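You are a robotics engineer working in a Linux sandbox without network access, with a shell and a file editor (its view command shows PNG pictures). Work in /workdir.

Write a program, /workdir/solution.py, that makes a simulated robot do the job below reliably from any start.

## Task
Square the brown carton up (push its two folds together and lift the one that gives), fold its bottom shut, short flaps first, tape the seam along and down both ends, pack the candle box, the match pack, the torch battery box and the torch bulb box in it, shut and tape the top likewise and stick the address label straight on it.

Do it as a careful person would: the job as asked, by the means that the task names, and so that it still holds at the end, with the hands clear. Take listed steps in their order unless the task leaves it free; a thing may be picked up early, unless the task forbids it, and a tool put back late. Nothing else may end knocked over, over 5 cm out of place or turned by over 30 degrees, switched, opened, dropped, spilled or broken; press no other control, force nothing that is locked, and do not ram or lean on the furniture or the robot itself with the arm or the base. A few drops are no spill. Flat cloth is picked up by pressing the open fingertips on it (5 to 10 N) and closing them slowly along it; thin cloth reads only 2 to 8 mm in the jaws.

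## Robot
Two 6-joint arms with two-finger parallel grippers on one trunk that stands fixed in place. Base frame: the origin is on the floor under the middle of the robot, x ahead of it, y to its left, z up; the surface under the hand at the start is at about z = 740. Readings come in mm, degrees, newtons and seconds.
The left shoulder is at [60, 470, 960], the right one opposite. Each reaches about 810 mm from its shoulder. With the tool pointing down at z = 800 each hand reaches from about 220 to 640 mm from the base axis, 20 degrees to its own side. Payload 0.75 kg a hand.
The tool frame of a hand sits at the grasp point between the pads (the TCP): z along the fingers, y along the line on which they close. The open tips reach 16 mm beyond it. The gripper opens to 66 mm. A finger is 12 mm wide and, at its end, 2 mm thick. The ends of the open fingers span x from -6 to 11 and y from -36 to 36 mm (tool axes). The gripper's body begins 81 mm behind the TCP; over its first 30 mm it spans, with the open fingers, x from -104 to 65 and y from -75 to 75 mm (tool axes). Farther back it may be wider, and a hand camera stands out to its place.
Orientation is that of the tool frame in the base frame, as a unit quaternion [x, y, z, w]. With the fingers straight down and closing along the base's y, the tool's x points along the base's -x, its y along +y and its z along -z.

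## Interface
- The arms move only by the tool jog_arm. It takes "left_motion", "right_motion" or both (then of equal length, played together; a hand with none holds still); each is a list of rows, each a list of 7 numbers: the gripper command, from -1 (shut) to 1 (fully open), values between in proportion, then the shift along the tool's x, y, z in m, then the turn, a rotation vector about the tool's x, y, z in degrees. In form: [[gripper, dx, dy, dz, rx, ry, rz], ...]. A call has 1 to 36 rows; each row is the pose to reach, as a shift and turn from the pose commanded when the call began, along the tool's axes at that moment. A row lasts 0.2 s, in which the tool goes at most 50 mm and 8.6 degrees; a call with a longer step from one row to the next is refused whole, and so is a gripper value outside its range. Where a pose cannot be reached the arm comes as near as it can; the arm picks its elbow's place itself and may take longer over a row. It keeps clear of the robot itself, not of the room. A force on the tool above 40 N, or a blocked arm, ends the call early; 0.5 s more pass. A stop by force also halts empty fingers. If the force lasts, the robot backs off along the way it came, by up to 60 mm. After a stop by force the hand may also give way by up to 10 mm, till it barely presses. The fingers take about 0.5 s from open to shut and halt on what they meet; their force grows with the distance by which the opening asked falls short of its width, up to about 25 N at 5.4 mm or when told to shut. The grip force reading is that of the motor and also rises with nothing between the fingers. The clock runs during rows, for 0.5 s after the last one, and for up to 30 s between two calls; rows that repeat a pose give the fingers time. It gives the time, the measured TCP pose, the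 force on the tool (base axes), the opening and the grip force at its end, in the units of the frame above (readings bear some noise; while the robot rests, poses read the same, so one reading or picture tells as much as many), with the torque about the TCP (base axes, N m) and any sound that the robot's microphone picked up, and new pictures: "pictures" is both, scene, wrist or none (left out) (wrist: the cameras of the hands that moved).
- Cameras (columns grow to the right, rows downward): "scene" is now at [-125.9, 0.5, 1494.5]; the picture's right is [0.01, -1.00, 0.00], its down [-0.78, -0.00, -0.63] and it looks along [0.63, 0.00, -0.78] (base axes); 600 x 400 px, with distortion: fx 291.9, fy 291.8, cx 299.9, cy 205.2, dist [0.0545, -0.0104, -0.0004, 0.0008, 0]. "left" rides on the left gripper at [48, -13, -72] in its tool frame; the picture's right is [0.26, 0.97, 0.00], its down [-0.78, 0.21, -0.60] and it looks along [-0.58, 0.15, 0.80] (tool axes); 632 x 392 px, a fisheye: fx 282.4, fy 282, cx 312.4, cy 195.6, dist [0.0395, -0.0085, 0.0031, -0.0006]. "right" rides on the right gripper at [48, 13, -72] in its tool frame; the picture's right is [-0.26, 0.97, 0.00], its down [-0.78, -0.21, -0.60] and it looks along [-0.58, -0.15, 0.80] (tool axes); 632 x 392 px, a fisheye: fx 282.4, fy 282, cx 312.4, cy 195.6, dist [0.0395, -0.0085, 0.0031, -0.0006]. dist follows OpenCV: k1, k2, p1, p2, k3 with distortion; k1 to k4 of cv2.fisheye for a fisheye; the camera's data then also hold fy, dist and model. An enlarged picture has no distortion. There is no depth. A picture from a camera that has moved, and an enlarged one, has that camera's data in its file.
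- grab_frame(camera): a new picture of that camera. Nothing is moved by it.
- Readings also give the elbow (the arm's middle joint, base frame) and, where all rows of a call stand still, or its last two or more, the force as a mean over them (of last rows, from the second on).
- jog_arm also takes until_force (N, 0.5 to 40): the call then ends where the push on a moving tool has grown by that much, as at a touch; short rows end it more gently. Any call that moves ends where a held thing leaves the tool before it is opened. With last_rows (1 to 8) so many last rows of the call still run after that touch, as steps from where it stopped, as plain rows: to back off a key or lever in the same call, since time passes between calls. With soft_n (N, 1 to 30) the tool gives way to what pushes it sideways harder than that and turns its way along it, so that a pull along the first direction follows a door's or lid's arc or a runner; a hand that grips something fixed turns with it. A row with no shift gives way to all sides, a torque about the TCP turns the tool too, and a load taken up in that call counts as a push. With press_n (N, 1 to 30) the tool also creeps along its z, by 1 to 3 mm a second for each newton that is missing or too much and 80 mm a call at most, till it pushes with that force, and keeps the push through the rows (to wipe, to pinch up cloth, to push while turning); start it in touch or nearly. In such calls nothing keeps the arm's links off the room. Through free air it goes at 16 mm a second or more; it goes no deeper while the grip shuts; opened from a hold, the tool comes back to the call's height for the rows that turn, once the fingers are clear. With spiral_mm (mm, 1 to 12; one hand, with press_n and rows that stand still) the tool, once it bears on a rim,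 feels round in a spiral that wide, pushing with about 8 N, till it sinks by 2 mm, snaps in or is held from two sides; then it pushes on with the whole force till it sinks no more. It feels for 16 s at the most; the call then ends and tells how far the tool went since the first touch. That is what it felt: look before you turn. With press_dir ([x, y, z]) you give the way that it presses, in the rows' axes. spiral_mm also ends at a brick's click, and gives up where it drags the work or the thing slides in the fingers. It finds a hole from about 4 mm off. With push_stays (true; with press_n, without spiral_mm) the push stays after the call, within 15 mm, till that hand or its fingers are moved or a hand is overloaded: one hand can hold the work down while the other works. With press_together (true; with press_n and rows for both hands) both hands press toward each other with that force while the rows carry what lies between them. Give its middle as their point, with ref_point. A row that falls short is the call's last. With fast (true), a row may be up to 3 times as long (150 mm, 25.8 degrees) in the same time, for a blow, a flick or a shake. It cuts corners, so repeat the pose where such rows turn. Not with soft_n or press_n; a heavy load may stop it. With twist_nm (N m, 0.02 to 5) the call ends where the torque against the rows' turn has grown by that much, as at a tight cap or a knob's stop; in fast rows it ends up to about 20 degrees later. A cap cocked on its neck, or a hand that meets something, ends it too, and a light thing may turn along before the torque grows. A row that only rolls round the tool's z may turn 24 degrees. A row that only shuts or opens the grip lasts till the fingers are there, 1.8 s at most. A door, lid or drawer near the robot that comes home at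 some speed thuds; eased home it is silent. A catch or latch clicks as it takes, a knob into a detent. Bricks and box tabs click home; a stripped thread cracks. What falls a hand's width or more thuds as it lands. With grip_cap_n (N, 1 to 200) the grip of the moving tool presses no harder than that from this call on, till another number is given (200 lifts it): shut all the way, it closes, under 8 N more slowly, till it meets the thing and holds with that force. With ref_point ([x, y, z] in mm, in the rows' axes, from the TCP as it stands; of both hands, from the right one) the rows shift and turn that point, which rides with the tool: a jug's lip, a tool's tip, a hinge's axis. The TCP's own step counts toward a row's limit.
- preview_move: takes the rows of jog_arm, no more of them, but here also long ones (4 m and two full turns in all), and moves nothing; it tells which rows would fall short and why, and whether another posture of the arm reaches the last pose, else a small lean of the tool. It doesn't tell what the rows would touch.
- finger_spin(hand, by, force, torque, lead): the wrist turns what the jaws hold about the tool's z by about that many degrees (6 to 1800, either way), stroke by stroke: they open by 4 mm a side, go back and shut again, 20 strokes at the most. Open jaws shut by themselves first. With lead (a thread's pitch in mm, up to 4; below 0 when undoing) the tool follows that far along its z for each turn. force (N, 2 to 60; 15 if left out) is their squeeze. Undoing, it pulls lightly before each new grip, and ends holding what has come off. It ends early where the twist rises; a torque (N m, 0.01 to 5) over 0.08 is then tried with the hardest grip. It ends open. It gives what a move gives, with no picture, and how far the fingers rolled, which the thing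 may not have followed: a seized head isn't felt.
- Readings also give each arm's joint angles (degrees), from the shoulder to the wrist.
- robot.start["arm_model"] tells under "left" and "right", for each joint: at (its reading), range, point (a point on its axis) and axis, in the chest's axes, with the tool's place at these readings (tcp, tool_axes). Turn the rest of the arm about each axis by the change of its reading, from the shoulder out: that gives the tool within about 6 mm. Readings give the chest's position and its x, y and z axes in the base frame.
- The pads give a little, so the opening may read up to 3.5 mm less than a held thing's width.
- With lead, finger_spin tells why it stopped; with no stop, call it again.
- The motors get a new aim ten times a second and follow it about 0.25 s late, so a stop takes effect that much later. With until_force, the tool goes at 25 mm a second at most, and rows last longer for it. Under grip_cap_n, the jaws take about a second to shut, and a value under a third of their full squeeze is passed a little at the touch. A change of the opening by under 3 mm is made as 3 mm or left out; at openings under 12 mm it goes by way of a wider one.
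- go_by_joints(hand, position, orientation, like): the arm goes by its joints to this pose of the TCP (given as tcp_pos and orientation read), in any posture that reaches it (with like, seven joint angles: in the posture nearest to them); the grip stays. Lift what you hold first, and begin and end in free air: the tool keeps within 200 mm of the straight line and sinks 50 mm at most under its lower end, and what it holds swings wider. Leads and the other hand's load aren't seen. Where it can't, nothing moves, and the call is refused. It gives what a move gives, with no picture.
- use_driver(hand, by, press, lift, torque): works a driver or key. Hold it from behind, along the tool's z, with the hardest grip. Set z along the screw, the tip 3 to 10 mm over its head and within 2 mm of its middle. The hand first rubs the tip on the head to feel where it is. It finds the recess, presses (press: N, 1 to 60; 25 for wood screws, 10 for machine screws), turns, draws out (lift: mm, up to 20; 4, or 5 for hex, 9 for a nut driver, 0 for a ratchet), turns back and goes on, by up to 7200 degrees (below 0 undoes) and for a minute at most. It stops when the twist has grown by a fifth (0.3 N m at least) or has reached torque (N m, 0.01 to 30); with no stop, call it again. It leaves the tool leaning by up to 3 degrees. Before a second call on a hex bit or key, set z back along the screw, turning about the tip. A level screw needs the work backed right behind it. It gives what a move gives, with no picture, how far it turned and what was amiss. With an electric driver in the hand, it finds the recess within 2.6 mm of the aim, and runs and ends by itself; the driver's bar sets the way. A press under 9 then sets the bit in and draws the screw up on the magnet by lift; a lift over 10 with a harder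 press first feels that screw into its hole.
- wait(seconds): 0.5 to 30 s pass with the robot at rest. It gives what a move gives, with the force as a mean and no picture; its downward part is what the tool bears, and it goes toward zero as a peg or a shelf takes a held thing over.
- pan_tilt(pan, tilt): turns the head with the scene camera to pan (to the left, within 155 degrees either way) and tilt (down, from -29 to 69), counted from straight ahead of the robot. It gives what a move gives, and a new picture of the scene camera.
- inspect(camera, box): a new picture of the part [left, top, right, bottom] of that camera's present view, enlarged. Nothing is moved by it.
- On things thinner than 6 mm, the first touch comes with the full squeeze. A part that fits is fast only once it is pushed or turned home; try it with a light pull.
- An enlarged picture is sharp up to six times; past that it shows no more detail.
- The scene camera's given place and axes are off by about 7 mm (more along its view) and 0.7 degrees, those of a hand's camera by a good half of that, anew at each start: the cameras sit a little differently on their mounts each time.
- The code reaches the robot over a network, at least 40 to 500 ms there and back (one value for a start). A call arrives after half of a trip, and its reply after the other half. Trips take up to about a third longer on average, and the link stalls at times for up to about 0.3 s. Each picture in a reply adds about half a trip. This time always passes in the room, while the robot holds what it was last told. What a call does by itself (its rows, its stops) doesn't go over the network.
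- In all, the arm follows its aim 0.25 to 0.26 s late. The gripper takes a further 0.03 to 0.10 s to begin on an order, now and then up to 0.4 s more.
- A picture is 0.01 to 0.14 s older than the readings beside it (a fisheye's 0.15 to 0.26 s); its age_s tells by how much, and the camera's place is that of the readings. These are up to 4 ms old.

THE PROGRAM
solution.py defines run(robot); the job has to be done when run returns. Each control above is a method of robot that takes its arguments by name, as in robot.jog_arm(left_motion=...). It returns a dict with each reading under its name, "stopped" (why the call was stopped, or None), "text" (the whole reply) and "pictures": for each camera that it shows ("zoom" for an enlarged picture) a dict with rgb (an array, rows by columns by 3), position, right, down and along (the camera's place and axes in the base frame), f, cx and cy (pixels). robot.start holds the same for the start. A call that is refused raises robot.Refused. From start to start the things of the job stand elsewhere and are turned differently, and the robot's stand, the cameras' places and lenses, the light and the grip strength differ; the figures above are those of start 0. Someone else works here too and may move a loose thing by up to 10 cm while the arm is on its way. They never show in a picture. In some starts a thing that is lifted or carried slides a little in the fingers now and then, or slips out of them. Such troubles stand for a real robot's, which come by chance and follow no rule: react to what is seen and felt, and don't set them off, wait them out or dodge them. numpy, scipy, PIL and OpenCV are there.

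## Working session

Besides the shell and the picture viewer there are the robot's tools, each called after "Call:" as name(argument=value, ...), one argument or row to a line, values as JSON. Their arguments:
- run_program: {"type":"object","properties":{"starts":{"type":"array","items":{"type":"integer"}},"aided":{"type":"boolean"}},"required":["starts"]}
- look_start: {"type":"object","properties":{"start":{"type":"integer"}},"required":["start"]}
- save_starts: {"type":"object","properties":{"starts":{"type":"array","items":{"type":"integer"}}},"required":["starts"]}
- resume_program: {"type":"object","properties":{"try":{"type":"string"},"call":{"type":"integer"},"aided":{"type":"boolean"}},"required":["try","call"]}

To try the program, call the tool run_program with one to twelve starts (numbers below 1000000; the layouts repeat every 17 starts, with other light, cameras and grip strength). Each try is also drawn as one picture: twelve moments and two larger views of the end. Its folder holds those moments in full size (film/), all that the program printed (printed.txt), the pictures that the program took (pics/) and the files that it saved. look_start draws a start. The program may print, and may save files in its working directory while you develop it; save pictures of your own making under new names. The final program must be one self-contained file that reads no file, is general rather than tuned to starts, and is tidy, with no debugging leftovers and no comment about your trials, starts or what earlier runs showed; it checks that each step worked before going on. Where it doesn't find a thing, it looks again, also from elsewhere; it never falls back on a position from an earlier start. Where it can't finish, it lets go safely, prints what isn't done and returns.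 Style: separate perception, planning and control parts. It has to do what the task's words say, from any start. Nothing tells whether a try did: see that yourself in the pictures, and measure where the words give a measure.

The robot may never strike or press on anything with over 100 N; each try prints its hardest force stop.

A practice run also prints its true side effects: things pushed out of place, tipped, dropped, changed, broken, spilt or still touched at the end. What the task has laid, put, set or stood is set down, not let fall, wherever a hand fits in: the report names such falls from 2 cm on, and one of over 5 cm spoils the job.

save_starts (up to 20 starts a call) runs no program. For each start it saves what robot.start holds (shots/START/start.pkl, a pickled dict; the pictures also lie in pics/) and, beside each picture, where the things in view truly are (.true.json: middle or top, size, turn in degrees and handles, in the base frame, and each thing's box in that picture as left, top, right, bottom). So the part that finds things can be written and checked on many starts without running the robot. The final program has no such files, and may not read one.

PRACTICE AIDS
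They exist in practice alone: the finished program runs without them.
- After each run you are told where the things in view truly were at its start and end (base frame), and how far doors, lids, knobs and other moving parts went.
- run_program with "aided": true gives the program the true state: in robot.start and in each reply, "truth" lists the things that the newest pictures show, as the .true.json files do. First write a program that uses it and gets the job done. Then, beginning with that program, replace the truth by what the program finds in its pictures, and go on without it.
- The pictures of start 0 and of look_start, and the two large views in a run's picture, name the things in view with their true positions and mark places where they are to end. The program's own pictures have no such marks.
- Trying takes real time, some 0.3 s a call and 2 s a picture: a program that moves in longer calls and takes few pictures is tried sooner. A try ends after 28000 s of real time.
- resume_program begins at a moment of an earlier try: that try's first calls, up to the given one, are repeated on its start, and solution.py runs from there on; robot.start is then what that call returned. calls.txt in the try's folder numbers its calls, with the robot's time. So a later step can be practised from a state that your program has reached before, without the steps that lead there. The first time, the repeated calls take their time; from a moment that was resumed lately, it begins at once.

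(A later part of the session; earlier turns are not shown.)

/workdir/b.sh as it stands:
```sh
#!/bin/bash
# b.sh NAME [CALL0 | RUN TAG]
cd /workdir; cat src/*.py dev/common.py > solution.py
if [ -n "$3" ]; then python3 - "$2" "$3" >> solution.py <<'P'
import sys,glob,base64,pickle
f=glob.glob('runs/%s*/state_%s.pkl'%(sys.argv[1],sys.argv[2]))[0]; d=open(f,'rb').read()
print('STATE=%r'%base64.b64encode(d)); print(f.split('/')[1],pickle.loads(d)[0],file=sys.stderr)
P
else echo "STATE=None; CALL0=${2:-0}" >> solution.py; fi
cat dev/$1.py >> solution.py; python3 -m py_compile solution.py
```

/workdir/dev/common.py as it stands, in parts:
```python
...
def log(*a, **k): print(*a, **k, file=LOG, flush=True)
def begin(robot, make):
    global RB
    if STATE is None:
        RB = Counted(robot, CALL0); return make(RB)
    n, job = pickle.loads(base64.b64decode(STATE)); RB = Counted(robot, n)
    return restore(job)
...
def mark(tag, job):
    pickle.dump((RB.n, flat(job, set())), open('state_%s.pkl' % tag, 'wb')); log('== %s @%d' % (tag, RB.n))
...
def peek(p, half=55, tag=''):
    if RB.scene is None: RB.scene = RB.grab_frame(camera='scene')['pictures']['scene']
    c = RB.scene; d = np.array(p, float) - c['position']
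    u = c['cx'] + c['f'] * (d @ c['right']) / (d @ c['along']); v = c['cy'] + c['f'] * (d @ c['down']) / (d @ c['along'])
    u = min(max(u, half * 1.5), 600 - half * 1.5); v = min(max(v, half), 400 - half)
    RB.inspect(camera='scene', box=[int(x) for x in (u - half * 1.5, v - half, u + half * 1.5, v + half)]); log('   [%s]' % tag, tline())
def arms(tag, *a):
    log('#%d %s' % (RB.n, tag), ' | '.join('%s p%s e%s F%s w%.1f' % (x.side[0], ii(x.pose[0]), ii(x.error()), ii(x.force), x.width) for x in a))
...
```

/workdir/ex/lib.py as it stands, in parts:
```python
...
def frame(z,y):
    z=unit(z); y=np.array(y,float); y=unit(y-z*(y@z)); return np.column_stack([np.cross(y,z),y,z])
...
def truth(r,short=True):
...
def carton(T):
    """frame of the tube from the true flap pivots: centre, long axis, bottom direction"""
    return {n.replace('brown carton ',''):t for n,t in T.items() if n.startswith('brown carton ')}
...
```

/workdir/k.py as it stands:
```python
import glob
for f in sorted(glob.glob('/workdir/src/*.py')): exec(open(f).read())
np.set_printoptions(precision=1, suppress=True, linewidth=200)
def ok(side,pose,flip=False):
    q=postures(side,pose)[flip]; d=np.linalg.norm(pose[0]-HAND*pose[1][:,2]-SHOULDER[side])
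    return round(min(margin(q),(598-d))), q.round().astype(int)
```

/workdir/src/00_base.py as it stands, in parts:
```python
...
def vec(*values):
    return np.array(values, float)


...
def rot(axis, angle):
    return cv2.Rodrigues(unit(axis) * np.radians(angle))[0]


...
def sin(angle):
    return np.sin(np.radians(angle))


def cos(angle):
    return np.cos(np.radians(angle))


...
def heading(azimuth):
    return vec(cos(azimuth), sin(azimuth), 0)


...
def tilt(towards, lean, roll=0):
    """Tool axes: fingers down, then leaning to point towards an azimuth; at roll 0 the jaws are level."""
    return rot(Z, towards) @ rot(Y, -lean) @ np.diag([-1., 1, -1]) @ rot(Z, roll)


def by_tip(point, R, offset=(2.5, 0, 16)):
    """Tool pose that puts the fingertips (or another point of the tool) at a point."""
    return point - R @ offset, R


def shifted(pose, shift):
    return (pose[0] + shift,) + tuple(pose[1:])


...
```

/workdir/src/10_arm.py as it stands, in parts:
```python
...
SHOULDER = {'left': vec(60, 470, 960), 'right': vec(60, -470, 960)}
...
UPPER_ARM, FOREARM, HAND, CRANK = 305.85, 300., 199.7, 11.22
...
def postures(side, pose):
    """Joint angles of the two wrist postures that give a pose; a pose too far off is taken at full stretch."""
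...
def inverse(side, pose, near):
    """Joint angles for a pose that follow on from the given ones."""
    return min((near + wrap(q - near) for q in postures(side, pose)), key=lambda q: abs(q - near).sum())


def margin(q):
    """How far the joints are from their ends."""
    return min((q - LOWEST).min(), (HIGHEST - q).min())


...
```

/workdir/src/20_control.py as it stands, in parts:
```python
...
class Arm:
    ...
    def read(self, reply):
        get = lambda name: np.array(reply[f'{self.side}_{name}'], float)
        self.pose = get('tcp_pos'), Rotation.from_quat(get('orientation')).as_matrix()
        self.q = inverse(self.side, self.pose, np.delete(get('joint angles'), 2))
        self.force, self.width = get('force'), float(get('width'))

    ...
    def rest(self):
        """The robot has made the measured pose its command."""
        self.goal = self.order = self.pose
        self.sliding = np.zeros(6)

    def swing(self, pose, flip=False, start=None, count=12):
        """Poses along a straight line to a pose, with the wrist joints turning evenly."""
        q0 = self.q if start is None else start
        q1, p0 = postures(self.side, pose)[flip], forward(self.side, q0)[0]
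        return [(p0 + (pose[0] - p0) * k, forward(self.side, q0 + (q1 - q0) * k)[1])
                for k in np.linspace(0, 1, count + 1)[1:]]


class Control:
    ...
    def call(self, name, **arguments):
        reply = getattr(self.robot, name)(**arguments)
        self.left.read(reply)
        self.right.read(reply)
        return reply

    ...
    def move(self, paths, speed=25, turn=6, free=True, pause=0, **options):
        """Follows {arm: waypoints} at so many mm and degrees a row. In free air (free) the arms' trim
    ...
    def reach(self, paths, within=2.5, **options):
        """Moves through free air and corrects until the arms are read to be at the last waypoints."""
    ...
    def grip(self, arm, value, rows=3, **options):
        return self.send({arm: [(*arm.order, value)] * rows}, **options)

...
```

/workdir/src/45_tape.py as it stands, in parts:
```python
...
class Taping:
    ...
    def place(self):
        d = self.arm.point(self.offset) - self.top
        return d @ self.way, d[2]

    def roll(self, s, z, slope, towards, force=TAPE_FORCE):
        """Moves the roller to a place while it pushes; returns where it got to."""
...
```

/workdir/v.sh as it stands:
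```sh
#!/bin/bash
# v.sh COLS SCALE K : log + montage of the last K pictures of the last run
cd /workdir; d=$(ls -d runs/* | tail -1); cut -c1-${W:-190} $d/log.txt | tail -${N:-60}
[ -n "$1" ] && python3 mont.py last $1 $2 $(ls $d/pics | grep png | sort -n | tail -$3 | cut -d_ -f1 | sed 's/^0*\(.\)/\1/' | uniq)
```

```bash
cd /workdir
for f in e4 overbend e7 e9 e10 e12 e15 e13; do echo "#### $f"; cat ex/$f.py; done
```

```text
#### e4
def run(robot):
    b=Bot(robot)
    b.head(-25,50)
    c=A(330,-265,740); yaw=-90; e1=Rz(yaw)[:,0]
    m=c+e1*80+Z*30
    b.path({'right':[(m+Z*100,DOWN,1),(m+Z*5,DOWN,1)]},hold=2); touch(b,'right',f=5)
    b.by('right',A(70,15,0),v=8,press_n=5,press_dir=pdir(b,'right',-Z)); b.rep('drag',['right']); b.sync('right'); b.by('right',Z*60)
    T=truth(b.zoom_at(c+e1*80,70)); c=A(*T['brown carton']['centre'][:2],740); yaw=T['brown carton']['yaw']; e1=Rz(yaw)[:,0]
    RL=tilt(yaw,47); RR=lambda t: tilt(yaw+180,t,90); LOW=(0,-33,16)
    pl=tip(c-e1*128+Z*2,RL); pr=tip(c+e1*288+Z*3,RR(25),LOW)
    b.path({'left':[(pl+Z*150,RL,1),(pl+Z*22,RL,1)],'right':[(pr+Z*100,RR(25),1),(pr+Z*12,RR(25),1)]},hold=2); b.rep('above')
    r=touch(b,'left',f=3); touch(b,'right',f=2); b.rep('down')
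    pl=b.cmd['left'][0]; pr=b.cmd['right'][0]
    b.go('right',pr-e1*45+Z*2,v=5); b.rep('push')
    b.by('right',Z*20-e1*20,v=5); b.rep('lift'); T=truth(b.zoom_at(c+e1*80,70))
    for k in range(6):
        if T['brown carton left wall']['now']>8: break
        b.by('right',-e1*10+Z*4,v=3); b.rep('push'); T=truth(b.zoom_at(c+e1*80,70))
    else: return
    c=A(*T['brown carton']['centre'][:2],740)
    C=lambda t: c+e1*(115+160*np.cos(np.radians(t)))+Z*(160*np.sin(np.radians(t)))
    for t,k,d in ((45,35,4),(60,45,6),(70,45,8),(80,45,10)):
        b.go('right',tip(C(t)-Z*d,RR(k),LOW),RR(k),v=8); b.rep('arc%d'%t); T=truth(b.zoom_at(c+e1*80+Z*70,60))
#### overbend
def run(robot):
    b=Bot(robot); e1=A(0,-1,0); c=A(318,-243,740)
    RR=lambda t: tilt(90,t,90); LOW=(0,-33,16)
    b.cmd['right']=(A(322,-382,931),RR(45))
    b.head(-25,52); look=lambda: truth(b.zoom_at(c+e1*30+Z*70,66))
    robot.wait(seconds=30); robot.wait(seconds=30); look()
    W=lambda t,r: c+e1*(115+r*np.cos(np.radians(t)))+Z*(r*np.sin(np.radians(t)))
    b.path({'right':[(tip(W(t,160),RR(45),LOW),RR(45),None) for t in (60,45,30)]+[(tip(W(27,220),RR(45),LOW),RR(45),None)]},v=10); b.rep('back'); T=look()
    c=A(*T['brown carton']['centre'][:2],742); t0=T['brown carton left wall']['now']
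    RB=tilt(-90,35); BAR=(13,0,-8)
    bar=lambda t,r=162: (tip(W(t,r),RB,BAR),RB,1)
    p=bar(t0)[0]
    print(ik('right',p,RB))
    b.path({'right':[(p+e1*25+Z*110,tilt(90,0,90),1),(p+e1*25+Z*90,RB,1),(p+e1*18,RB,1)]},v=15); b.rep('near'); look()
    b.path({'right':[bar(t0,156)]+[bar(t,156) for t in (40,50,60)]},v=6); b.rep('60'); look()
    def arc(t1,t2,f):
        tm=np.radians((t1+t2)/2); d=-(e1*np.cos(tm)+Z*np.sin(tm))
        b.by('right',W(t2,160)-W(t1,160),v=4,hold=3,press_n=f,press_dir=pdir(b,'right',d)); b.rep('arc%d'%t2); b.sync('right'); return look()
    T=arc(60,78,6); t=T['brown carton left wall']['now']
    T=arc(t,88,10)
    touch(b,'right',f=12,n=4,push_stays=True); b.rep('press')
    pl=b.pose('left')[0]; b.sync('left')
    b.path({'left':[(pl-e1*20+Z*30,None,None),(pl-e1*200+Z*200,None,None)]},v=15); b.rep('left off'); T=look()
    t=T['brown carton left wall']['now']
    if t<60: return
    T=arc(t,108,10)
    c=A(*T['brown carton']['centre'][:2],742); t=T['brown carton left wall']['now']
    if t<95: return
    p0=b.cmd['right'][0]-W(t,160)
    for ths in ((120,130),(138,145)):
        b.path({'right':[(p0+W(t,158),None,None) for t in ths]},v=6); b.rep('arc %d'%ths[-1],['right']); look()
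    b.path({'right':[(p0+W(t,r),None,None) for t,r in ((130,162),(110,168),(90,175),(75,230))]},v=10); b.rep('off'); look()
    robot.wait(seconds=20); look()
#### e7
def stand(b,hinge,yaw,c2,yaw2,look):
    h='right'; B0=Rz(yaw+90); dip=25; Rg=tilt(0,90,-90)
    hg=A(-211,0,165); E0=hinge-B0@hg
    def P(B,E,be,g=-1,d=A(0,0,0)): return E+B@(hg+Ry(be)@A(-50,0,0))+d,B@Ry(be)@Rg,g
    R=B0@Ry(dip)@Rg; p=hinge+B0@A(-50,0,8)
    b.gof(h,p+B0@A(-70,0,90),R); b.path({h:[(p+B0@A(-62,0,8),R,1),(p,R,1)]},v=10,hold=1); b.rep('at flap',[h]); look(hinge)
    b.path({h:[P(B0,E0,dip,-0.5),P(B0,E0,dip)]},v=5,hold=3); b.rep('pinch',[h]); look(hinge)
    W=[]
    for a in range(10,91,10):
        k=a/90; W.append(P(B0@Ry(a),E0+k*(c2+B0@A(-82,0,0)-E0),dip*(1-k),d=Z*10))
    b.path({h:W[:4]},v=15,w=4); b.rep('40',[h]); look(c2+Z*120)
    b.path({h:W[4:]},v=15,w=4); b.rep('90',[h]); look(c2+Z*120)
    W=[]
    for k in np.linspace(0,1,6)[1:]:
        Bz=Rz(yaw+90+(yaw2-yaw)*k); W.append(P(Bz@Ry(90),c2+Bz@A(-82,0,0),0,d=Z*5))
    b.path({h:W},v=15,w=4); b.rep('yaw',[h]); look(c2+Z*120)
    b.grip(h,0,hold=2); b.by(h,Z*70); b.rep('off',[h])
def run(robot):
    b=Bot(robot)
    b.head(-25,48); look=lambda p: truth(b.zoom_at(p,80))
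    b.go('right',b.cmd['right'][0]+Z*80+A(0,-30,0))
    stand(b,A(263,-242.5,905),-88,A(350,-180,740),-40,look)
    tube(look(A(350,-180,870)))
#### e9
def arc(hinge,out,th,r,off):
    t=np.radians(th); return hinge+r*(Z*np.cos(t)-out*np.sin(t))+off*(out*np.cos(t)+Z*np.sin(t))
def run(robot):
    b=Bot(robot); m=A(376,-200,918); yaw=-38; e1=Rz(yaw)[:,0]; e2=Rz(yaw)[:,1]
    b.head(-22,48); look=lambda p=m: truth(b.zoom_at(p,62))
    hb=A(423,-134,922); hinge=hb-e1*113-e2*24-Z*4
    R=tilt(yaw,50,180); P=lambda t,r=70,o=5:(tip(arc(hinge,-e1,t,r,o)+Z*0,R),R,-1)
    b.path({'left':[P(0,70,40),P(0,70,15)]},v=15,hold=1); b.rep('near',['left']); b.grab('left'); look()
    for t in (0,8,16,24,32,40,50):
        b.path({'left':[P(t)]},v=4,hold=1); b.rep('fold%d'%t,['left']); look()
    b.grab('left')
    b.path({'left':[P(20),P(0,70,30)]},v=8); b.rep('off'); look()
#### e10
def run(robot):
    b=Bot(robot); m=A(376,-200,918); yaw=-38; e1=Rz(yaw)[:,0]; e2=Rz(yaw)[:,1]
    b.head(-22,48); look=lambda p=m: truth(b.zoom_at(p,62))
    hb=A(423,-134,922); hinge=hb-e1*113-Z*4
    def P(t,r=68,o=5):
        R=tilt(yaw,50-max(0,t-70)*0.5,180); s=np.interp(t,(40,80),(24,78))
        return tip(arc(hinge-e2*s,-e1,t,r,o)+Z*10,R),R,-1
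    track(b,{'left':[P(10),P(40),P(60),P(80),P(100,62),P(120,58),P(135,55)]},v=8,rep=look)
    track(b,{'left':[P(90,50,10),P(60,50,70)]},v=15,rep=look)
    R=tilt(yaw,70,180); p=tip(hinge-e2*78-e1*6-Z*10,R)
    track(b,{'left':[(p-e1*30+Z*70,R,1),(p-e1*20,R,1),(p,R,1)]},v=15,rep=look)
    b.grip('right',0.2,hold=2); b.by('right',-b.cmd['right'][1][:,2]*70); T=look(); tube(T)
    hinge=A(*carton(T)['right bottom flap']['pivot']); opts=[]
    for roll in (0,180):
        def P(t,r=68,o=5):
            R=tilt(yaw+180,30-max(0,t-70)*0.2,roll); return tip(arc(hinge,e1,t,r,o)+Z*3,R),R,-1
        opts.append([P(0,110,40),P(0,68,30),P(0),P(20),P(40),P(60),P(80),P(100,62),P(120,58),P(135,55),P(90,50,10),P(60,50,70)])
    W=best(b,'right',opts)
    track(b,{'right':W[1:]},v=8,rep=look)
    b.by('left',-e1*30+Z*30); tube(look())
#### e12
def run(robot):
    b=Bot(robot); m=A(352,-219,918); h='right'; H=('left','right')
    b.head(-25,48); look=lambda p=m: truth(b.zoom_at(p,62))
    b.path({'left':[(b.cmd['left'][0]+Z*50,None,None),(b.cmd['left'][0]+A(-30,150,80),None,None)],h:[(b.cmd[h][0]+Z*50,None,None),(b.cmd[h][0]+Z*55,None,1)]})
    for sg in (1,-1):
        m,yaw,e1,e2=box(look()); R=tilt(yaw+90,25,0)
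        def P(z,w):
            return tip(m+e1*sg*(119+(4 if w>30 else 0)-w/2)+e2*28+Z*z,R),R,w/33-1
        b.path({h:jway(b,h,*P(110,66))},v=20,w=8)
        track(b,{h:[P(50,66),P(0,66),P(-30,66),P(-30,40),P(-30,26),P(-30,17)]},v=8,rep=look,hold=1)
        track(b,{h:[P(-30,60),P(110,66)]},v=15); look()
#### e15
def run(robot):
    global GHOLD
    b=Bot(robot); m=A(336,-218,918); H=('left','right')
    b.head(-25,48); look=lambda p=m: truth(b.zoom_at(p,62))
    sg={'left':-1,'right':1}
    m,yaw,e1,e2=box(look()); m=m+Z*4; RL=tilt(yaw-20,52,0)
    def Q(h,t,r,o=6):
        R=RL if h=='left' else tilt(yaw+90,35,-90); out=-e2*sg[h]
        s=-35+(np.interp(t,(40,85),(0,40)) if h=='right' else 0)
        return tip(arc(m+out*82+e1*s,out,t,r,o)+Z*(8 if h=='left' else 2),R),R,-1
    print(tilt(yaw+90,35,-90)[:,0]@e1)
    b.path({'right':jway(b,'right',*Q('right',0,125,50))},v=20,w=8)
    b.path({'left':jway(b,'left',*Q('left',0,125,50))},v=20,w=8)
    track(b,{h:[Q(h,*a) for a in ((0,68,45),(-8,68),(10,68),(25,66),(40,62),(55,58),(70,55),(85,52),(98,52))] for h in H},v=8,rep=look,lim=16)
    b.path({h:[(None,None,None)] for h in H},hold=8,press_n=5,press_dir=[0,0,1]); b.rep('press'); [b.sync(h) for h in H]; look()
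    h='left'; p=b.cmd[h][0]; y=RL[:,1]*np.sign(RL[:,1]@e2); Rr=rot(np.cross(y,Z),-8)@RL
    b.path({h:[(p-y*25+Z*0,Rr,0.5)]},v=5,hold=3); b.rep('open',[h]); look(); b.grab(h)
    b.by(h,-Z*4,R=RL); touch(b,h,f=8,n=8,push_stays=True); b.rep('hold',[h]); look(); b.grab(h)
    b.by('right',Z*80-e2*40); look()
#### e13
def run(robot):
    global GHOLD
    b=Bot(robot); m=A(356,-249,922); h='right'
    g={'centre':(442,-627,769),'yaw':-6}
    G=Rz(g['yaw']); ro=A(*g['centre'])+G@A(141.5,-50.5,0); p,R=gun2tool(ro,G)
    b.by(h,A(0,-60,20)); b.path({h:jway(b,h,p+Z*200,R,0.5)},w=8)
    track(b,{h:[(p+Z*60,R,0.5),(p+Z*25,R,0.5),(p,R,0.5)]},v=15,hold=1); b.rep('at',[h])
    b.grip(h,-1); b.rep('grip',[h]); b.by(h,Z*150,v=10,hold=3); b.rep('lift',[h]); truth(b.grab('scene'))
    GHOLD=(A(-180,32,-3),tilt(0,48,180))
    t=Rz(141)[:,0]; ro=m-t*190+Z*40
    b.by(h,Z*120)
    b.path({h:jway(b,h,*gun_hold(ro,gunG(t,0)))},v=20,w=5,hold=2); b.rep('hang',[h])
    b.head(-30,42); look=lambda p=m: truth(b.zoom_at(p,62)); look()
    track(b,{h:[gun_hold(m-t*140+Z*45,gunG(t,0)),gun_hold(m-t*100+Z*28,gunG(t,0))]},v=10,rep=look)
    r=touch(b,h,f=4,n=8); b.rep('press'); print(r['text'].split('\n')[0][:300],r['text'].split('\n')[-1][:300]); look(m-t*80)
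    b.by(h,t*50,v=4,hold=2,press_n=4,press_dir=pdir(b,h,-Z)); b.rep('pull'); b.sync(h); look(m-t*80)
    b.by(h,Z*40+t*10,v=5); b.rep('up'); truth(b.zoom_at(m-t*80,34))
```

```bash
cd /workdir; cat > src/30_things.py <<'E'


# -------------------------------------------------------------------- things

TABLE = 740.
FLAP = 80.                          # from a flap's crease to its edge
HALF_LONG, HALF_WIDE = 117., 82.    # from the carton's middle to the creases of its short and long flaps
BOTTOM_UP, UPRIGHT = 182., 104.     # height of the upper long creases when it stands on its flaps or its bottom


class Frame:
    """A place on the table with a turn: s runs along e1, t along e2."""

    def __init__(self, centre, yaw):
        self.centre, self.yaw = vec(centre[0], centre[1], TABLE), yaw
        self.e1, self.e2 = heading(yaw), heading(yaw + 90)

    def at(self, s, t, height=0):
        return self.centre + s * self.e1 + t * self.e2 + height * Z

    def local(self, point):
        d = point - self.centre
        return vec(d @ self.e1, d @ self.e2, d[2])
E
cat > src/50_gun.py <<'E'


GRASP_ON_GUN = vec(-180, 32, -3)                # from the roller, in the gun's axes
ROLLER_ON_GUN = vec(141.5, -50.5, 0)            # from the gun's middle
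GUN_HELD = GRASP_ON_GUN, tilt(0, 48, 180)       # the gun settles in the jaws until its handle meets the palm


def gun_grasp(gun, lean=28):
    G = rot(Z, gun.yaw)
    return gun.at(0, 0, 29) + G @ (ROLLER_ON_GUN + GRASP_ON_GUN), G @ tilt(0, lean, 180)


def lay_gun(control, gun):
    arm, pose = control.right, gun_grasp(gun)
    control.move({arm: arm.swing(shifted(gun_grasp(gun, 40), Z * 230))}, speed=20, turn=5)
    control.reach({arm: [shifted(gun_grasp(gun, 40), Z * 70)]}, speed=15)
    control.move({arm: [shifted(gun_grasp(gun, 36), Z * 30), shifted(pose, Z * 3)]}, speed=5, turn=2, free=False, pause=2)
    control.grip(arm, .6)
    control.move({arm: [shifted(arm.pose, Z * 60), shifted(pose, Z * 200)]}, speed=15)
E
cat >> dev/common.py <<'E'
def tcarton():
    t = RB.truth['brown carton']; return t
E
cat > dev/a2.py <<'E'
@guarded
def run(robot):
    c,T=begin(robot,Control); L,R=c.left,c.right; m=T.top; t=T.way
    s,z=127,-62
    for al in (-58,-48,-40): T.roll(s,z,al,-t,4)
    T.aside=0
    c.move({R:[T.pose(s+40,z,-50),T.pose(s+40,50,-50)]},speed=10)
    L.rest(); c.move({L:[shifted(L.pose,Z*50),shifted(L.pose,vec(0,200,90))]})
    c.move({R:[T.pose(100,90,-20),T.pose(-150,110,0)]},speed=15,turn=4); peek(m+t*60,50)
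    lay_gun(c,Frame((442,-627),-6)); peek(vec(442,-627,770),50); mark('laid',[c])
    K=Frame((356,-247),-39)
    side={L:-1,R:1}
    def P(a,gap,tt,h): 
        Rr=tilt(K.yaw+(0 if a is L else 180),45,0)
        return (*by_tip(K.at(side[a]*(119+gap),tt,h),Rr,(-6,0,16)),-1)
    for a in (L,R): log(margin(postures(a.side,P(a,20,-20,88))[0]),postures(a.side,P(a,20,-20,88))[0],a.q)
    for a in (L,R): c.move({a:[p+(-1,) for p in a.swing(P(a,50,-20,260))]})
    c.reach({a:[P(a,40,-20,150),P(a,18,-20,88)] for a in (L,R)},speed=15); peek(m-Z*60,75); mark('near',[c,K])
    c.move({a:[P(a,0,-20,88)] for a in (L,R)},speed=5,free=False)
    for a in (L,R): a.push=(-side[a]*8*K.e1,(-6,0,16))
    c.move({a:[P(a,-3,-20,88)] for a in (L,R)},speed=5,free=False,pause=2); arms('squeeze',L,R); peek(m-Z*60,75)
    for tt,h in ((20,100),(50,120),(60,135),(60,160)):
        c.move({a:[P(a,-3,tt,h)] for a in (L,R)},speed=6,free=False,pause=2); arms('lift',L,R); peek(m-Z*60,75)
    c.call('wait',seconds=2); peek(m-Z*60,75); mark('hang',[c,K])
E
./b.sh a2 064 down
```

```text
064_start7 325
```

Call:
resume_program(
  try="064_start7",
  call=325,
  aided=true,
)

```text
start 7: the program ran to its end; ended at 702 s after 36 calls; force stops 0; side effects: gp carton right is still touched; gp carton left is still touched; gp carton left top is still touched; picture: runs/065_start7/film.png
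truly, at the start (base frame, mm): brown carton middle [330.0, -265.0, 742.0], turned -90.0 degrees; candle box middle [289.0, 45.0, 758.0], turned -2.0 degrees; brown carton inside top [285.0, -265.0, 823.0], turned -90.0 degrees; match pack middle [525.0, -58.0, 755.0], turned 92.0 degrees; torch battery box middle [397.0, 58.0, 755.0], turned -83.0 degrees; torch bulb box middle [463.0, 220.0, 757.0], turned -5.0 degrees; address label middle [541.0, 89.0, 815.0], turned -95.0 degrees; brown carton left wall middle [330.0, -230.0, 748.0], turned to 2.0 degrees (shut 90.0, open 0.0); brown carton left top flap middle [417.0, -231.0, 748.0], turned to 0.0 degrees (shut 90.0, open 0.0); brown carton left bottom flap middle [243.0, -230.0, 748.0], turned to 0.0 degrees (shut 90.0, open 0.0); brown carton front top flap middle [421.0, -266.0, 742.0], turned to 0.0 degrees (shut 90.0, open 0.0); brown carton front bottom flap middle [238.0, -265.0, 742.0], turned to 0.0 degrees (shut 90.0, open 0.0); label feeder middle [566.0, 87.0, 777.0], turned -95.0 degrees; brown carton back wall middle [328.0, -425.0, 751.0], turned to 178.0 degrees (shut 90.0, open 0.0); brown carton back top flap middle [420.0, -426.0, 751.0], turned to 0.0 degrees (shut 90.0, open 0.0); brown carton back bottom flap middle [237.0, -425.0, 751.0], turned to 0.0 degrees (shut 90.0, open 0.0)
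truly, at the end (base frame, mm): brown carton middle [348.0, -257.0, 942.0], turned -39.0 degrees; candle box middle [287.0, 50.0, 758.0], turned -1.0 degrees; brown carton inside top [402.0, -190.0, 978.0], turned -39.0 degrees; match pack middle [525.0, -58.0, 755.0], turned 92.0 degrees; torch battery box middle [397.0, 58.0, 755.0], turned -83.0 degrees; torch bulb box middle [463.0, 220.0, 757.0], turned -5.0 degrees; address label middle [541.0, 89.0, 815.0], turned -95.0 degrees; brown carton right wall middle [488.0, -264.0, 932.0], turned to 92.2 degrees (shut 90.0, open 0.0); brown carton left wall middle [306.0, -118.0, 936.0], turned to 92.2 degrees (shut 90.0, open 0.0); brown carton left top flap middle [300.0, -124.0, 849.0], turned to 1.8 degrees (shut 90.0, open 0.0); brown carton right top flap middle [481.0, -270.0, 845.0], turned to 0.0 degrees (shut 90.0, open 0.0); brown carton right bottom flap middle [458.0, -237.0, 980.0], turned to 90.0 degrees (shut 90.0, open 0.0); brown carton left bottom flap middle [342.0, -139.0, 982.0], turned to 90.0 degrees (shut 90.0, open 0.0); brown carton front bottom flap middle [377.0, -222.0, 988.0], turned to 90.2 degrees (shut 90.0, open 0.0); brown carton front top flap middle [342.0, -262.0, 851.0], turned to 0.6 degrees (shut 90.0, open 0.0); brown carton back bottom flap middle [423.0, -154.0, 981.0], turned to 90.2 degrees (shut 90.0, open 0.0)
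truly, parts that move: brown carton left wall turns from 90 (shut) to 0 (open) degrees: 2 at the start, 2 to 92.2 on the way, 92.2 at the end; brown carton left top flap turns from 90 (shut) to 0 (open) degrees: 0 at the start, 0 to 3.6 on the way, 1.8 at the end; brown carton left bottom flap turns from 90 (shut) to 0 (open) degrees: 0 at the start, 0 to 90 on the way, 90 at the end; brown carton front top flap turns from 90 (shut) to 0 (open) degrees: 0 at the start, 0 to 0.6 on the way, 0.6 at the end; brown carton front bottom flap turns from 90 (shut) to 0 (open) degrees: 0 at the start, 0 to 90.3 on the way, 90.2 at the end; brown carton back wall turns from 90 (shut) to 0 (open) degrees: 178 at the start, 87.8 to 178 on the way, 87.8 at the end; brown carton back top flap turns from 90 (shut) to 0 (open) degrees: 0 at the start, -0.1 to 0.1 on the way, -0.1 at the end; brown carton back bottom flap turns from 90 (shut) to 0 (open) degrees: 0 at the start, 0 to 90.3 on the way, 90.2 at the end
```

```bash
cd /workdir; N=30 W=150 ./v.sh 3 0.65 9
```

```text
   roll 127 -62 -58 -> 119.8 -61.3 y 2.5 (-3,12,-8) w 22.8
   roll 127 -62 -48 -> 119.4 -60.7 y 2.2 (-5,13,-6) w 22.8
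   roll 127 -62 -40 -> 122.2 -59.5 y 3.5 (-6,12,-5) w 22.9
   [] bbf=90; btf=0; bw=87; carton (306,-310,871) y-39 t90; fbf=90; lbf=90; lw=92; gun (510,-377,1167) y137 t90; rbf=90
   [] bbf=90; btf=0; bw=87; carton (306,-310,871) y-39 t90; fbf=90; lbf=90; lw=92; gun (448,-629,769) y-2 t0; rbf=90
== laid @341
17.620755113870416 [ 84.4  52.4  61.1 -48.2  42.5  75.2] [  40.5   19.4   97.1   96.3   44.2 -117.3]
24.65988282376759 [   2.4   45.3   75.2   28.    95.6 -145.1] [-33.3  -7.4 120.3  17.2  42.9 143.4]
   [] bbf=90; bw=87; carton (306,-310,871) y-39 t90; fbf=90; ftf=0; lbf=90; ltf=0; lw=92; rbf=90; rw=92
== near @348
#350 squeeze l p(242,-176,827) e(1,3,-8) F(-9,22,2) w0.0 | r p(446,-340,840) e(1,5,5) F(20,-5,-4) w0.0
   [] bbf=90; bw=87; carton (303,-308,873) y-40 t90; fbf=90; ftf=0; lbf=90; ltf=3; lw=92; rbf=90; rw=92
#352 lift l p(267,-147,840) e(0,1,-7) F(-4,-15,-7) w0.0 | r p(470,-311,852) e(-1,4,5) F(-5,-7,1) w0.0
   [] bbf=90; bw=87; carton (321,-288,879) y-39 t92; fbf=90; ftf=0; lbf=90; ltf=1; lw=92; rbf=90; rw=92
#354 lift l p(285,-126,861) e(-1,0,-6) F(-5,-13,-7) w0.0 | r p(488,-289,872) e(-1,2,5) F(-7,-8,1) w0.0
   [] bbf=90; bw=87; carton (340,-266,900) y-39 t94; fbf=90; ftf=0; lbf=90; ltf=1; lw=92; rbf=90; rw=92
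#356 lift l p(290,-120,877) e(-2,-2,-5) F(-4,-12,-7) w0.0 | r p(496,-280,886) e(0,3,4) F(-8,-8,1) w0.0
   [] bbf=90; bw=87; carton (348,-259,916) y-38 t95; fbf=90; ftf=0; lbf=90; ltf=1; lw=92; rbf=90; rw=92
#358 lift l p(290,-117,900) e(-1,1,-7) F(-7,4,-8) w0.0 | r p(495,-279,912) e(-1,4,5) F(8,-6,-5) w0.0
   [] bbf=90; bw=87; carton (348,-257,941) y-39 t95; fbf=90; ftf=0; lbf=90; ltf=1; lw=92; rbf=90; rw=92
   [] bbf=90; bw=87; carton (348,-257,942) y-39 t95; fbf=90; ftf=0; lbf=90; ltf=1; lw=92; rbf=90; rw=92
== hang @361
runs/065_start7 (1170, 771) 9
```

View /workdir/m.png

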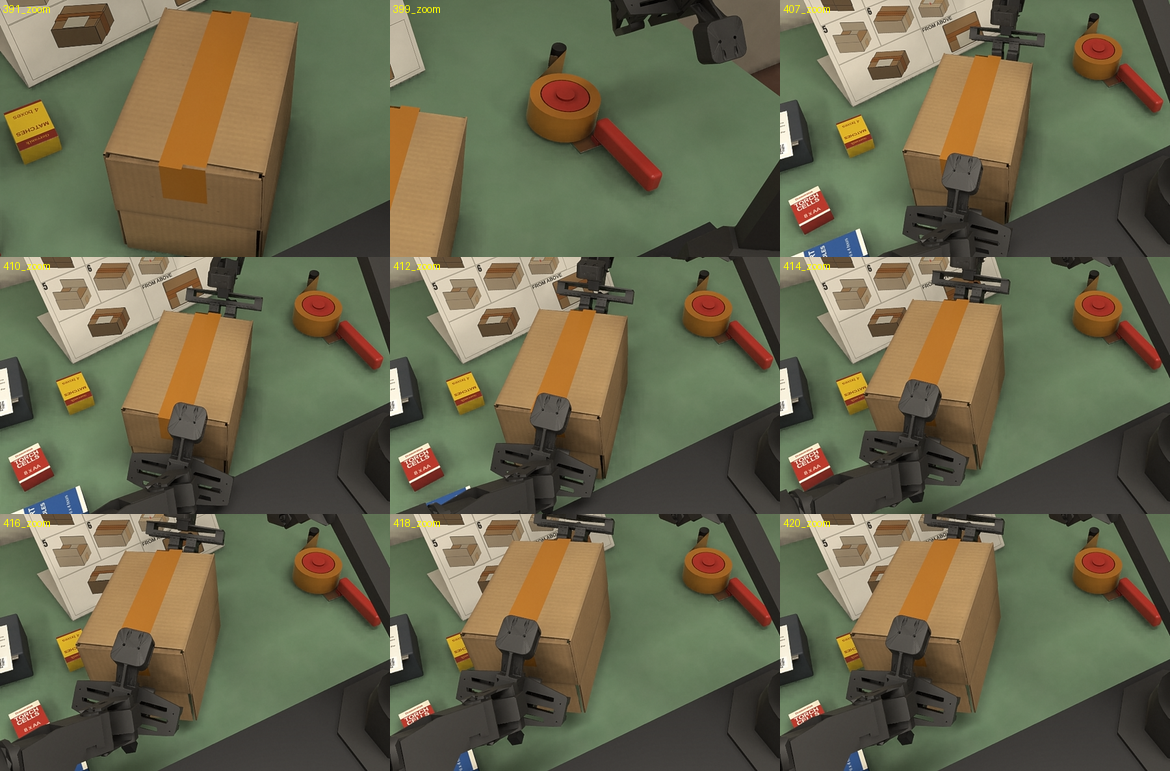

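```bash
cd /workdir
python3 - <<'P'
exec(open('k.py').read())
for cen in ((356,-247),(350,-150)):
  K=Frame(cen,-39)
  for side,sg in (('left',-1),('right',1)):
    for d in (1,-1):
      for r0 in (90,-90,0,180):
        best=[]
        for fl in (False,True):
         for b in (-30,-15,0,15,30):
          q=None; w=999; jump=0
          for f in np.arange(0,181,6):
            R=rot(K.e1,d*f)@tilt(K.yaw+(0 if sg<0 else 180),90-47*cos(f)-b*sin(f),r0)
            P=by_tip(K.at(sg*119,0,95+min(f,180-f,45)/45*80),R)
            q0=q; q=postures(side,P)[fl] if q is None else inverse(side,P,q)
            if q0 is not None: jump=max(jump,abs(q-q0).max())
            else: qs=q
            w=min(w,margin(q),598-np.linalg.norm(P[0]-HAND*R[:,2]-SHOULDER[side]))
          best.append((round(min(w,40-jump)),fl,b,round(jump),qs[3:].round(),q[3:].round()))
        x=max(best,key=lambda x:x[0])
        if x[0]>0: print(cen,side,d,r0,x)
P
```

```text
(356, -247) left 1 90 (9, True, -15, 31, array([139., -44., 156.]), array([-42.,  43., 156.]))
(356, -247) left 1 -90 (13, True, -15, 23, array([138., -43., -24.]), array([-41.,  44., -24.]))
(356, -247) left 1 0 (12, True, -15, 20, array([ 139.,  -44., -115.]), array([ -42.,   43., -114.]))
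(356, -247) left 1 180 (7, True, -15, 33, array([138., -43.,  66.]), array([-41.,  44.,  65.]))
(356, -247) left -1 90 (13, False, 15, 23, array([-41.,  44., -24.]), array([138., -43., -24.]))
(356, -247) left -1 -90 (9, False, 15, 31, array([-42.,  43., 156.]), array([139., -44., 156.]))
(356, -247) left -1 0 (7, False, 15, 33, array([-41.,  44.,  65.]), array([138., -43.,  66.]))
(356, -247) left -1 180 (12, False, 15, 20, array([ -42.,   43., -114.]), array([ 139.,  -44., -115.]))
(350, -150) left 1 -90 (30, True, -15, 10, array([122., -31.,  -4.]), array([-58.,  32.,  -4.]))
(350, -150) left 1 0 (19, True, -15, 21, array([122., -32., -95.]), array([-59.,  31., -93.]))
(350, -150) left 1 180 (31, True, -15, 9, array([121., -31.,  87.]), array([-58.,  32.,  85.]))
(350, -150) left -1 90 (30, False, 15, 10, array([-58.,  32.,  -4.]), array([122., -31.,  -4.]))
(350, -150) left -1 0 (31, False, 15, 9, array([-58.,  32.,  85.]), array([121., -31.,  87.]))
(350, -150) left -1 180 (19, False, 15, 21, array([-59.,  31., -93.]), array([122., -32., -95.]))
```

```bash
cd /workdir; python3 - <<'P'
exec(open('k.py').read())
for cen in ((356,-247),(350,-150)):
 for dy in (0,-20,-35):
  for side,sg,ds in (('right',1,(1,-1)),('left',-1,(-1,))):
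    for d in ds:
      for r0 in (90,-90):
        best=[]
        for b in (-30,-15,0,15,30):
          q=None; w=999; jump=0; fl=False; Q=[]
          for f in np.arange(0,181,6):
            K=Frame(cen,-39+dy*min(1,min(f,180-f)/60))
            R=rot(K.e1,d*f)@tilt(K.yaw+(0 if sg<0 else 180),90-47*cos(f)-b*sin(f),r0)
            P=by_tip(K.at(sg*119,0,95+min(f,180-f,45)/45*80),R)
            q0=q; q=postures(side,P)[fl] if q is None else inverse(side,P,q)
            if q0 is not None: jump=max(jump,abs(q-q0).max())
            Q.append(q)
            w=min(w,margin(q),598-np.linalg.norm(P[0]-HAND*R[:,2]-SHOULDER[side]))
          best.append((round(min(w,40-jump)),b,round(jump),np.min(Q,0)[2:].round(),np.max(Q,0)[2:].round()))
        x=max(best,key=lambda x:x[0])
        if x[0]>-15 and (side=='right' or r0==90): print(cen,dy,side,d,r0,*x)
P
```

```text
(356, -247) 0 right 1 -90 -9 30 9 [ 46.  29.  75. -52.] [106.  70. 135. 128.]
(356, -247) 0 right -1 90 -9 -30 9 [ 46.  29.  75. -52.] [106.  70. 135. 128.]
(356, -247) 0 left -1 90 13 15 23 [ 48. -41. -63. -42.] [ 92. 138.  44. -19.]
(356, -247) -20 right 1 -90 4 30 9 [ 65.  29.  66. -52.] [128.  80. 122. 128.]
(356, -247) -20 right -1 90 4 -30 9 [ 65.  29.  66. -52.] [128.  80. 122. 128.]
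(356, -247) -20 left -1 90 -6 -30 40 [  20. -161.   15.  -24.] [ 95. -36.  80. 156.]
(356, -247) -35 right 1 -90 12 15 10 [ 74.  29.  70. -52.] [135.  80. 114. 128.]
(356, -247) -35 right -1 90 12 -30 12 [ 73.  29.  59. -52.] [144.  91. 114. 128.]
(356, -247) -35 left -1 90 -9 -15 49 [ 55. -90. -52. -52.] [ 97. 140.  44.  29.]
(350, -150) 0 right 1 -90 -4 30 9 [ 38.  34.  67. -42.] [107.  79. 130. 137.]
(350, -150) 0 right -1 90 -4 -30 9 [ 38.  34.  67. -42.] [107.  79. 130. 137.]
(350, -150) 0 left -1 90 30 15 10 [ 87. -58. -66. -22.] [116. 122.  32.  -4.]
(350, -150) -20 right 1 -90 11 30 12 [ 62.  34.  55. -42.] [131.  95. 115. 137.]
(350, -150) -20 right -1 90 11 -30 12 [ 62.  34.  55. -42.] [131.  95. 115. 137.]
(350, -150) -20 left -1 90 -1 -30 34 [  77. -170.   18.   -4.] [119. -46.  71. 176.]
(350, -150) -35 right 1 -90 20 30 15 [ 70.  34.  46. -42.] [147. 114. 106. 137.]
(350, -150) -35 right -1 90 20 -30 15 [ 70.  34.  46. -42.] [147. 114. 106. 137.]
(350, -150) -35 left -1 90 15 0 25 [ 92. -71. -62. -19.] [120. 122.  32.  15.]
```

```bash
cd /workdir; python3 - <<'P'
exec(open('k.py').read())
import itertools
def ev(cen,dy,b,side,sg,d,r0,mid):
    q=None; w=999; jump=0
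    for f in np.arange(0,181,6):
        k=min(1,min(f,180-f)/60)
        K=Frame(np.array(cen)*(1-k)+np.array(mid)*k,-39+dy*sin(f))
        R=rot(K.e1,d*f)@tilt(K.yaw+(0 if sg<0 else 180),90-47*cos(f)-b*sin(f),r0)
        P=by_tip(K.at(sg*119,0,95+min(f,180-f,45)/45*80),R)
        q0=q; q=postures(side,P)[0] if q is None else inverse(side,P,q)
        if q0 is not None: jump=max(jump,abs(q-q0).max())
        w=min(w,margin(q),598-np.linalg.norm(P[0]-HAND*R[:,2]-SHOULDER[side]))
    return round(min(w,35-jump))
for mid in ((350,-150),(340,-100)):
  for dy in (0,-10,-20,-40,-50):
    print(mid,dy,'R',[ev((350,-150),dy,b,'right',1,-1,90,mid) for b in (0,-15,-30,-40)],'L',[ev((350,-150),dy,b,'left',-1,-1,90,mid) for b in (-15,0,15,30,40)])
P
```

```text
(350, -150) 0 R [-17, -9, -4, -1] L [-1, -1, 25, -127, -127]
(350, -150) -10 R [-4, 1, 4, 5] L [-1, -25, -127, -127, -127]
(350, -150) -20 R [5, 9, 11, 11] L [-10, -54, -127, -127, -127]
(350, -150) -40 R [20, 22, 20, 16] L [-51, -127, -127, -127, -127]
(350, -150) -50 R [24, 22, 18, 10] L [-36, -25, -127, -127, -127]
(340, -100) 0 R [-22, -7, -1, 1] L [-1, -1, -22, -127, -127]
(340, -100) -10 R [-2, 3, 7, 8] L [-1, -14, -47, -127, -127]
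(340, -100) -20 R [8, 11, 13, 14] L [-12, -56, -127, -127, -127]
(340, -100) -40 R [22, 22, 18, 12] L [-51, 10, -127, -127, -127]
(340, -100) -50 R [23, 21, 14, -2] L [-46, 3, -127, -127, -127]
```

```bash
cd /workdir; cat > src/55_flip.py <<'E'


SQUEEZE = 8.    # N between the fingertips that carry the carton


def turn_over(control, carton, place):
    """Takes the carton between the shut fingertips of both hands, by its end walls, and rolls both wrists."""
    hands = {control.left: (-1, -15, 128, -1), control.right: (1, 180, 72, 1)}     # end, azimuth, first roll, sense

    def poses(frame, height, gap=-3, lean=43, rolled=0):
        result = {}
        for arm, (end, towards, roll, sense) in hands.items():
            R = tilt(frame.yaw + towards, lean, roll + sense * rolled)
            result[arm] = (*by_tip(frame.at(end * (HALF_LONG + 6 + gap), 0, height), R), -1)
        return result

    def follow(steps, **options):
        return control.move({arm: [step[arm] for step in steps] for arm in hands}, free=False, **options)

    for arm, pose in poses(carton, 260, 50).items():
        log(postures(arm.side,pose)[0])
        control.move({arm: [(*step, -1) for step in arm.swing(pose)]}, turn=8)
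    control.reach({arm: [poses(carton, 170, 45)[arm], poses(carton, 104, 22)[arm]] for arm in hands}, speed=15)
    follow([poses(carton, 104, 0)], speed=5)
    for arm, (end, *_) in hands.items():
        arm.push = -end * SQUEEZE * carton.e1, (2.5, 0, 16)
    follow([poses(carton, 104)], pause=2); peek(carton.at(0,0,130),80); arms('squeeze',*hands)
    follow([poses(carton, 135), poses(place, 185)], speed=8); peek(carton.at(0,0,130),80)
    steps, rolled = [], 0
    for angle in range(10, 181, 10):
        lean = 43 + 22 * min(1, angle / 30, (180 - angle) / 30)
        rolled += 10 / sin(lean)
        steps.append(poses(place, 185, lean=lean, rolled=rolled))
    for k in (0,6,12):
        follow(steps[k:k+6], turn=5); peek(place.at(0,0,130),80); arms('turn %d %s %s'%(rolled,control.left.q,control.right.q),*hands)
    follow([poses(place, 110, rolled=rolled), poses(place, 80, rolled=rolled)], speed=5, pause=1); peek(place.at(0,0,130),80)
    for arm in hands:
        arm.push = None
    follow([poses(place, 80, 25, rolled=rolled), poses(place, 240, 60, rolled=rolled)], speed=8); peek(place.at(0,0,130),80)
E
python3 - <<'P'
exec(open('k.py').read())
for cen in ((356,-247),(350,-150)):
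  K=Frame(cen,-39)
  for side,(end,towards,roll,sense) in (('left',(-1,-15,128,-1)),('right',(1,180,72,1))):
    print([ok(side,by_tip(K.at(end*120,0,h),tilt(K.yaw+towards,l,roll+sense*r))) for h,l,r in ((104,43,0),(185,65,105),(80,43,212))])
P
cat > dev/a3.py <<'E'
@guarded
def run(robot):
    c,=begin(robot,Control); L,R=c.left,c.right
    turn_over(c,Frame((356,-247),-39),Frame((365,-185),-39)); mark('flipped',[c])
E
./b.sh a3 065 laid
```

```text
[(23, array([ 78,  47,  67, -33,  30, -81])), (33, array([ 80,  37,  81, -93,  23,  82])), (21, array([ 77,  49,  67, -36,  28, 134]))]
[(28, array([  6,  42,  77,  29,  94, -69])), (7, array([  3,  48,  63,  44, 119,  42])), (26, array([  6,  44,  78,  29,  91, 141]))]
[(39, array([ 76,  31,  98, -55,  18, -58])), (48, array([  78,   22,  108, -121,   26,  111])), (13, array([ 75,  33,  98, -64,  16, 162]))]
[(26, array([ 17,  44,  72,  35,  91, -60])), (13, array([ 13,  49,  60,  51, 113,  51])), (24, array([ 17,  46,  74,  34,  88, 150]))]065_start7 341
```

Call:
resume_program(
  try="065_start7",
  call=341,
  aided=true,
)

```text
start 7: the program ran to its end; ended at 709 s after 22 calls; force stops 2, the hardest at 45 N; side effects: none; picture: runs/066_start7/film.png
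truly, at the start (base frame, mm): brown carton middle [330.0, -265.0, 742.0], turned -90.0 degrees; candle box middle [289.0, 45.0, 758.0], turned -2.0 degrees; brown carton inside top [285.0, -265.0, 823.0], turned -90.0 degrees; match pack middle [525.0, -58.0, 755.0], turned 92.0 degrees; torch battery box middle [397.0, 58.0, 755.0], turned -83.0 degrees; torch bulb box middle [463.0, 220.0, 757.0], turned -5.0 degrees; address label middle [541.0, 89.0, 815.0], turned -95.0 degrees; brown carton left wall middle [330.0, -230.0, 748.0], turned to 2.0 degrees (shut 90.0, open 0.0); brown carton left top flap middle [417.0, -231.0, 748.0], turned to 0.0 degrees (shut 90.0, open 0.0); brown carton left bottom flap middle [243.0, -230.0, 748.0], turned to 0.0 degrees (shut 90.0, open 0.0); brown carton front top flap middle [421.0, -266.0, 742.0], turned to 0.0 degrees (shut 90.0, open 0.0); brown carton front bottom flap middle [238.0, -265.0, 742.0], turned to 0.0 degrees (shut 90.0, open 0.0); label feeder middle [566.0, 87.0, 777.0], turned -95.0 degrees; brown carton back wall middle [328.0, -425.0, 751.0], turned to 178.0 degrees (shut 90.0, open 0.0); brown carton back top flap middle [420.0, -426.0, 751.0], turned to 0.0 degrees (shut 90.0, open 0.0); brown carton back bottom flap middle [237.0, -425.0, 751.0], turned to 0.0 degrees (shut 90.0, open 0.0)
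truly, at the end (base frame, mm): brown carton middle [343.0, -278.0, 871.0], turned -31.0 degrees; candle box middle [287.0, 50.0, 758.0], turned -1.0 degrees; brown carton inside top [385.0, -208.0, 916.0], turned -31.0 degrees; match pack middle [525.0, -58.0, 755.0], turned 92.0 degrees; torch battery box middle [397.0, 58.0, 755.0], turned -83.0 degrees; torch bulb box middle [463.0, 220.0, 757.0], turned -5.0 degrees; address label middle [541.0, 89.0, 815.0], turned -95.0 degrees; brown carton right bottom flap middle [447.0, -247.0, 918.0], turned to 90.0 degrees (shut 90.0, open 0.0); brown carton left wall middle [282.0, -147.0, 871.0], turned to 92.1 degrees (shut 90.0, open 0.0); brown carton right wall middle [483.0, -266.0, 871.0], turned to 92.1 degrees (shut 90.0, open 0.0); brown carton left bottom flap middle [318.0, -166.0, 918.0], turned to 90.0 degrees (shut 90.0, open 0.0); brown carton back bottom flap middle [401.0, -170.0, 922.0], turned to 90.3 degrees (shut 90.0, open 0.0); brown carton front bottom flap middle [364.0, -243.0, 922.0], turned to 90.2 degrees (shut 90.0, open 0.0); brown carton back wall middle [422.0, -135.0, 871.0], turned to 87.9 degrees (shut 90.0, open 0.0); brown carton left top flap middle [283.0, -147.0, 784.0], turned to 0.7 degrees (shut 90.0, open 0.0); brown carton right top flap middle [483.0, -266.0, 784.0], turned to -0.0 degrees (shut 90.0, open 0.0)
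truly, parts that move: brown carton left wall turns from 90 (shut) to 0 (open) degrees: 2 at the start, 2 to 92.2 on the way, 92.1 at the end; brown carton left top flap turns from 90 (shut) to 0 (open) degrees: 0 at the start, 0 to 0.7 on the way, 0.7 at the end; brown carton left bottom flap turns from 90 (shut) to 0 (open) degrees: 0 at the start, 0 to 90 on the way, 90 at the end; brown carton front top flap turns from 90 (shut) to 0 (open) degrees: 0 at the start, -0.8 to 2.2 on the way, -0.8 at the end; brown carton front bottom flap turns from 90 (shut) to 0 (open) degrees: 0 at the start, 0 to 90.2 on the way, 90.2 at the end; brown carton back wall turns from 90 (shut) to 0 (open) degrees: 178 at the start, 87.8 to 178 on the way, 87.9 at the end; brown carton back top flap turns from 90 (shut) to 0 (open) degrees: 0 at the start, -0.1 to 1.6 on the way, 0.7 at the end; brown carton back bottom flap turns from 90 (shut) to 0 (open) degrees: 0 at the start, 0 to 90.3 on the way, 90.3 at the end
```

```bash
cd /workdir; N=30 W=200 ./v.sh 4 0.55 7
```

```text
[ 81.5  28.9  68.2 -25.9  46.3 -88.6]
[  2.5  42.6  44.   32.8 123.6 -55.5]
   [] bbf=90; bw=87; carton (307,-309,874) y-38 t90; fbf=90; ftf=0; lbf=90; ltf=0; lw=92; rbf=90; rw=92
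#351 squeeze l p(250,-163,848) e(-4,0,-6) F(-12,22,2) w0.0 | r p(461,-321,861) e(2,6,5) F(21,-6,-5) w0.0
   [] bbf=90; bw=87; carton (313,-253,947) y-37 t90; fbf=90; ftf=0; lbf=90; ltf=0; lw=92; rbf=90; rw=92
   [] bbf=90; btf=0; bw=87; carton (323,-263,871) y-35 t90; fbf=90; ftf=1; lbf=90; ltf=0; lw=92; rbf=90
#355 turn 207 [  75.3   28.6   98.1 -115.9   25.5   67.4] [ 12.   51.8  54.8  51.4 118.2  14.5] l p(288,-94,938) e(26,5,5) F(0,1,1) w0.0 | r p(460,-245,935) e(-11,24,5) F(2,0,2) w0.0
   [] bbf=90; btf=0; bw=87; carton (321,-265,871) y-36 t90; fbf=90; ftf=2; lbf=90; ltf=0; lw=92; rbf=90
#357 turn 207 [  74.9   28.4   98.1 -116.3   25.3  133.2] [ 11.8  50.9  56.4  50.8 117.5  79.4] l p(291,-93,940) e(27,5,6) F(3,-9,-4) w0.0 | r p(458,-247,935) e(-11,25,5) F(18,4,-3) w0.0
   [] bbf=90; btf=0; bw=87; carton (319,-267,871) y-36 t90; fbf=90; lbf=90; ltf=0; lw=92; rbf=90; rw=92
#359 turn 207 [ 72.6  29.3  82.3 -32.2  30.1 120.3] [ 15.7  38.7  65.9  36.8 103.9 150.9] l p(293,-94,940) e(25,6,3) F(-3,11,-1) w0.0 | r p(451,-239,943) e(-14,30,6) F(16,4,0) w0.0
  !#360 stopped in row 10 (right hand): the force on the tool passed its limit at 45 N (the readings are from after th []
   [] bbf=90; btf=1; bw=87; carton (325,-272,871) y-34 t90; fbf=90; ftf=0; lbf=90; ltf=0; lw=92; rbf=90
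  !#362 stopped in row 9 (right hand): the force on the tool passed its limit at 40 N (the readings are from after the []
   [] bbf=90; btf=0; bw=87; carton (343,-278,871) y-31 t90; fbf=90; ftf=0; lbf=90; ltf=0; lw=92; rbf=90
== flipped @363
runs/066_start7 (1320, 434) 7
```

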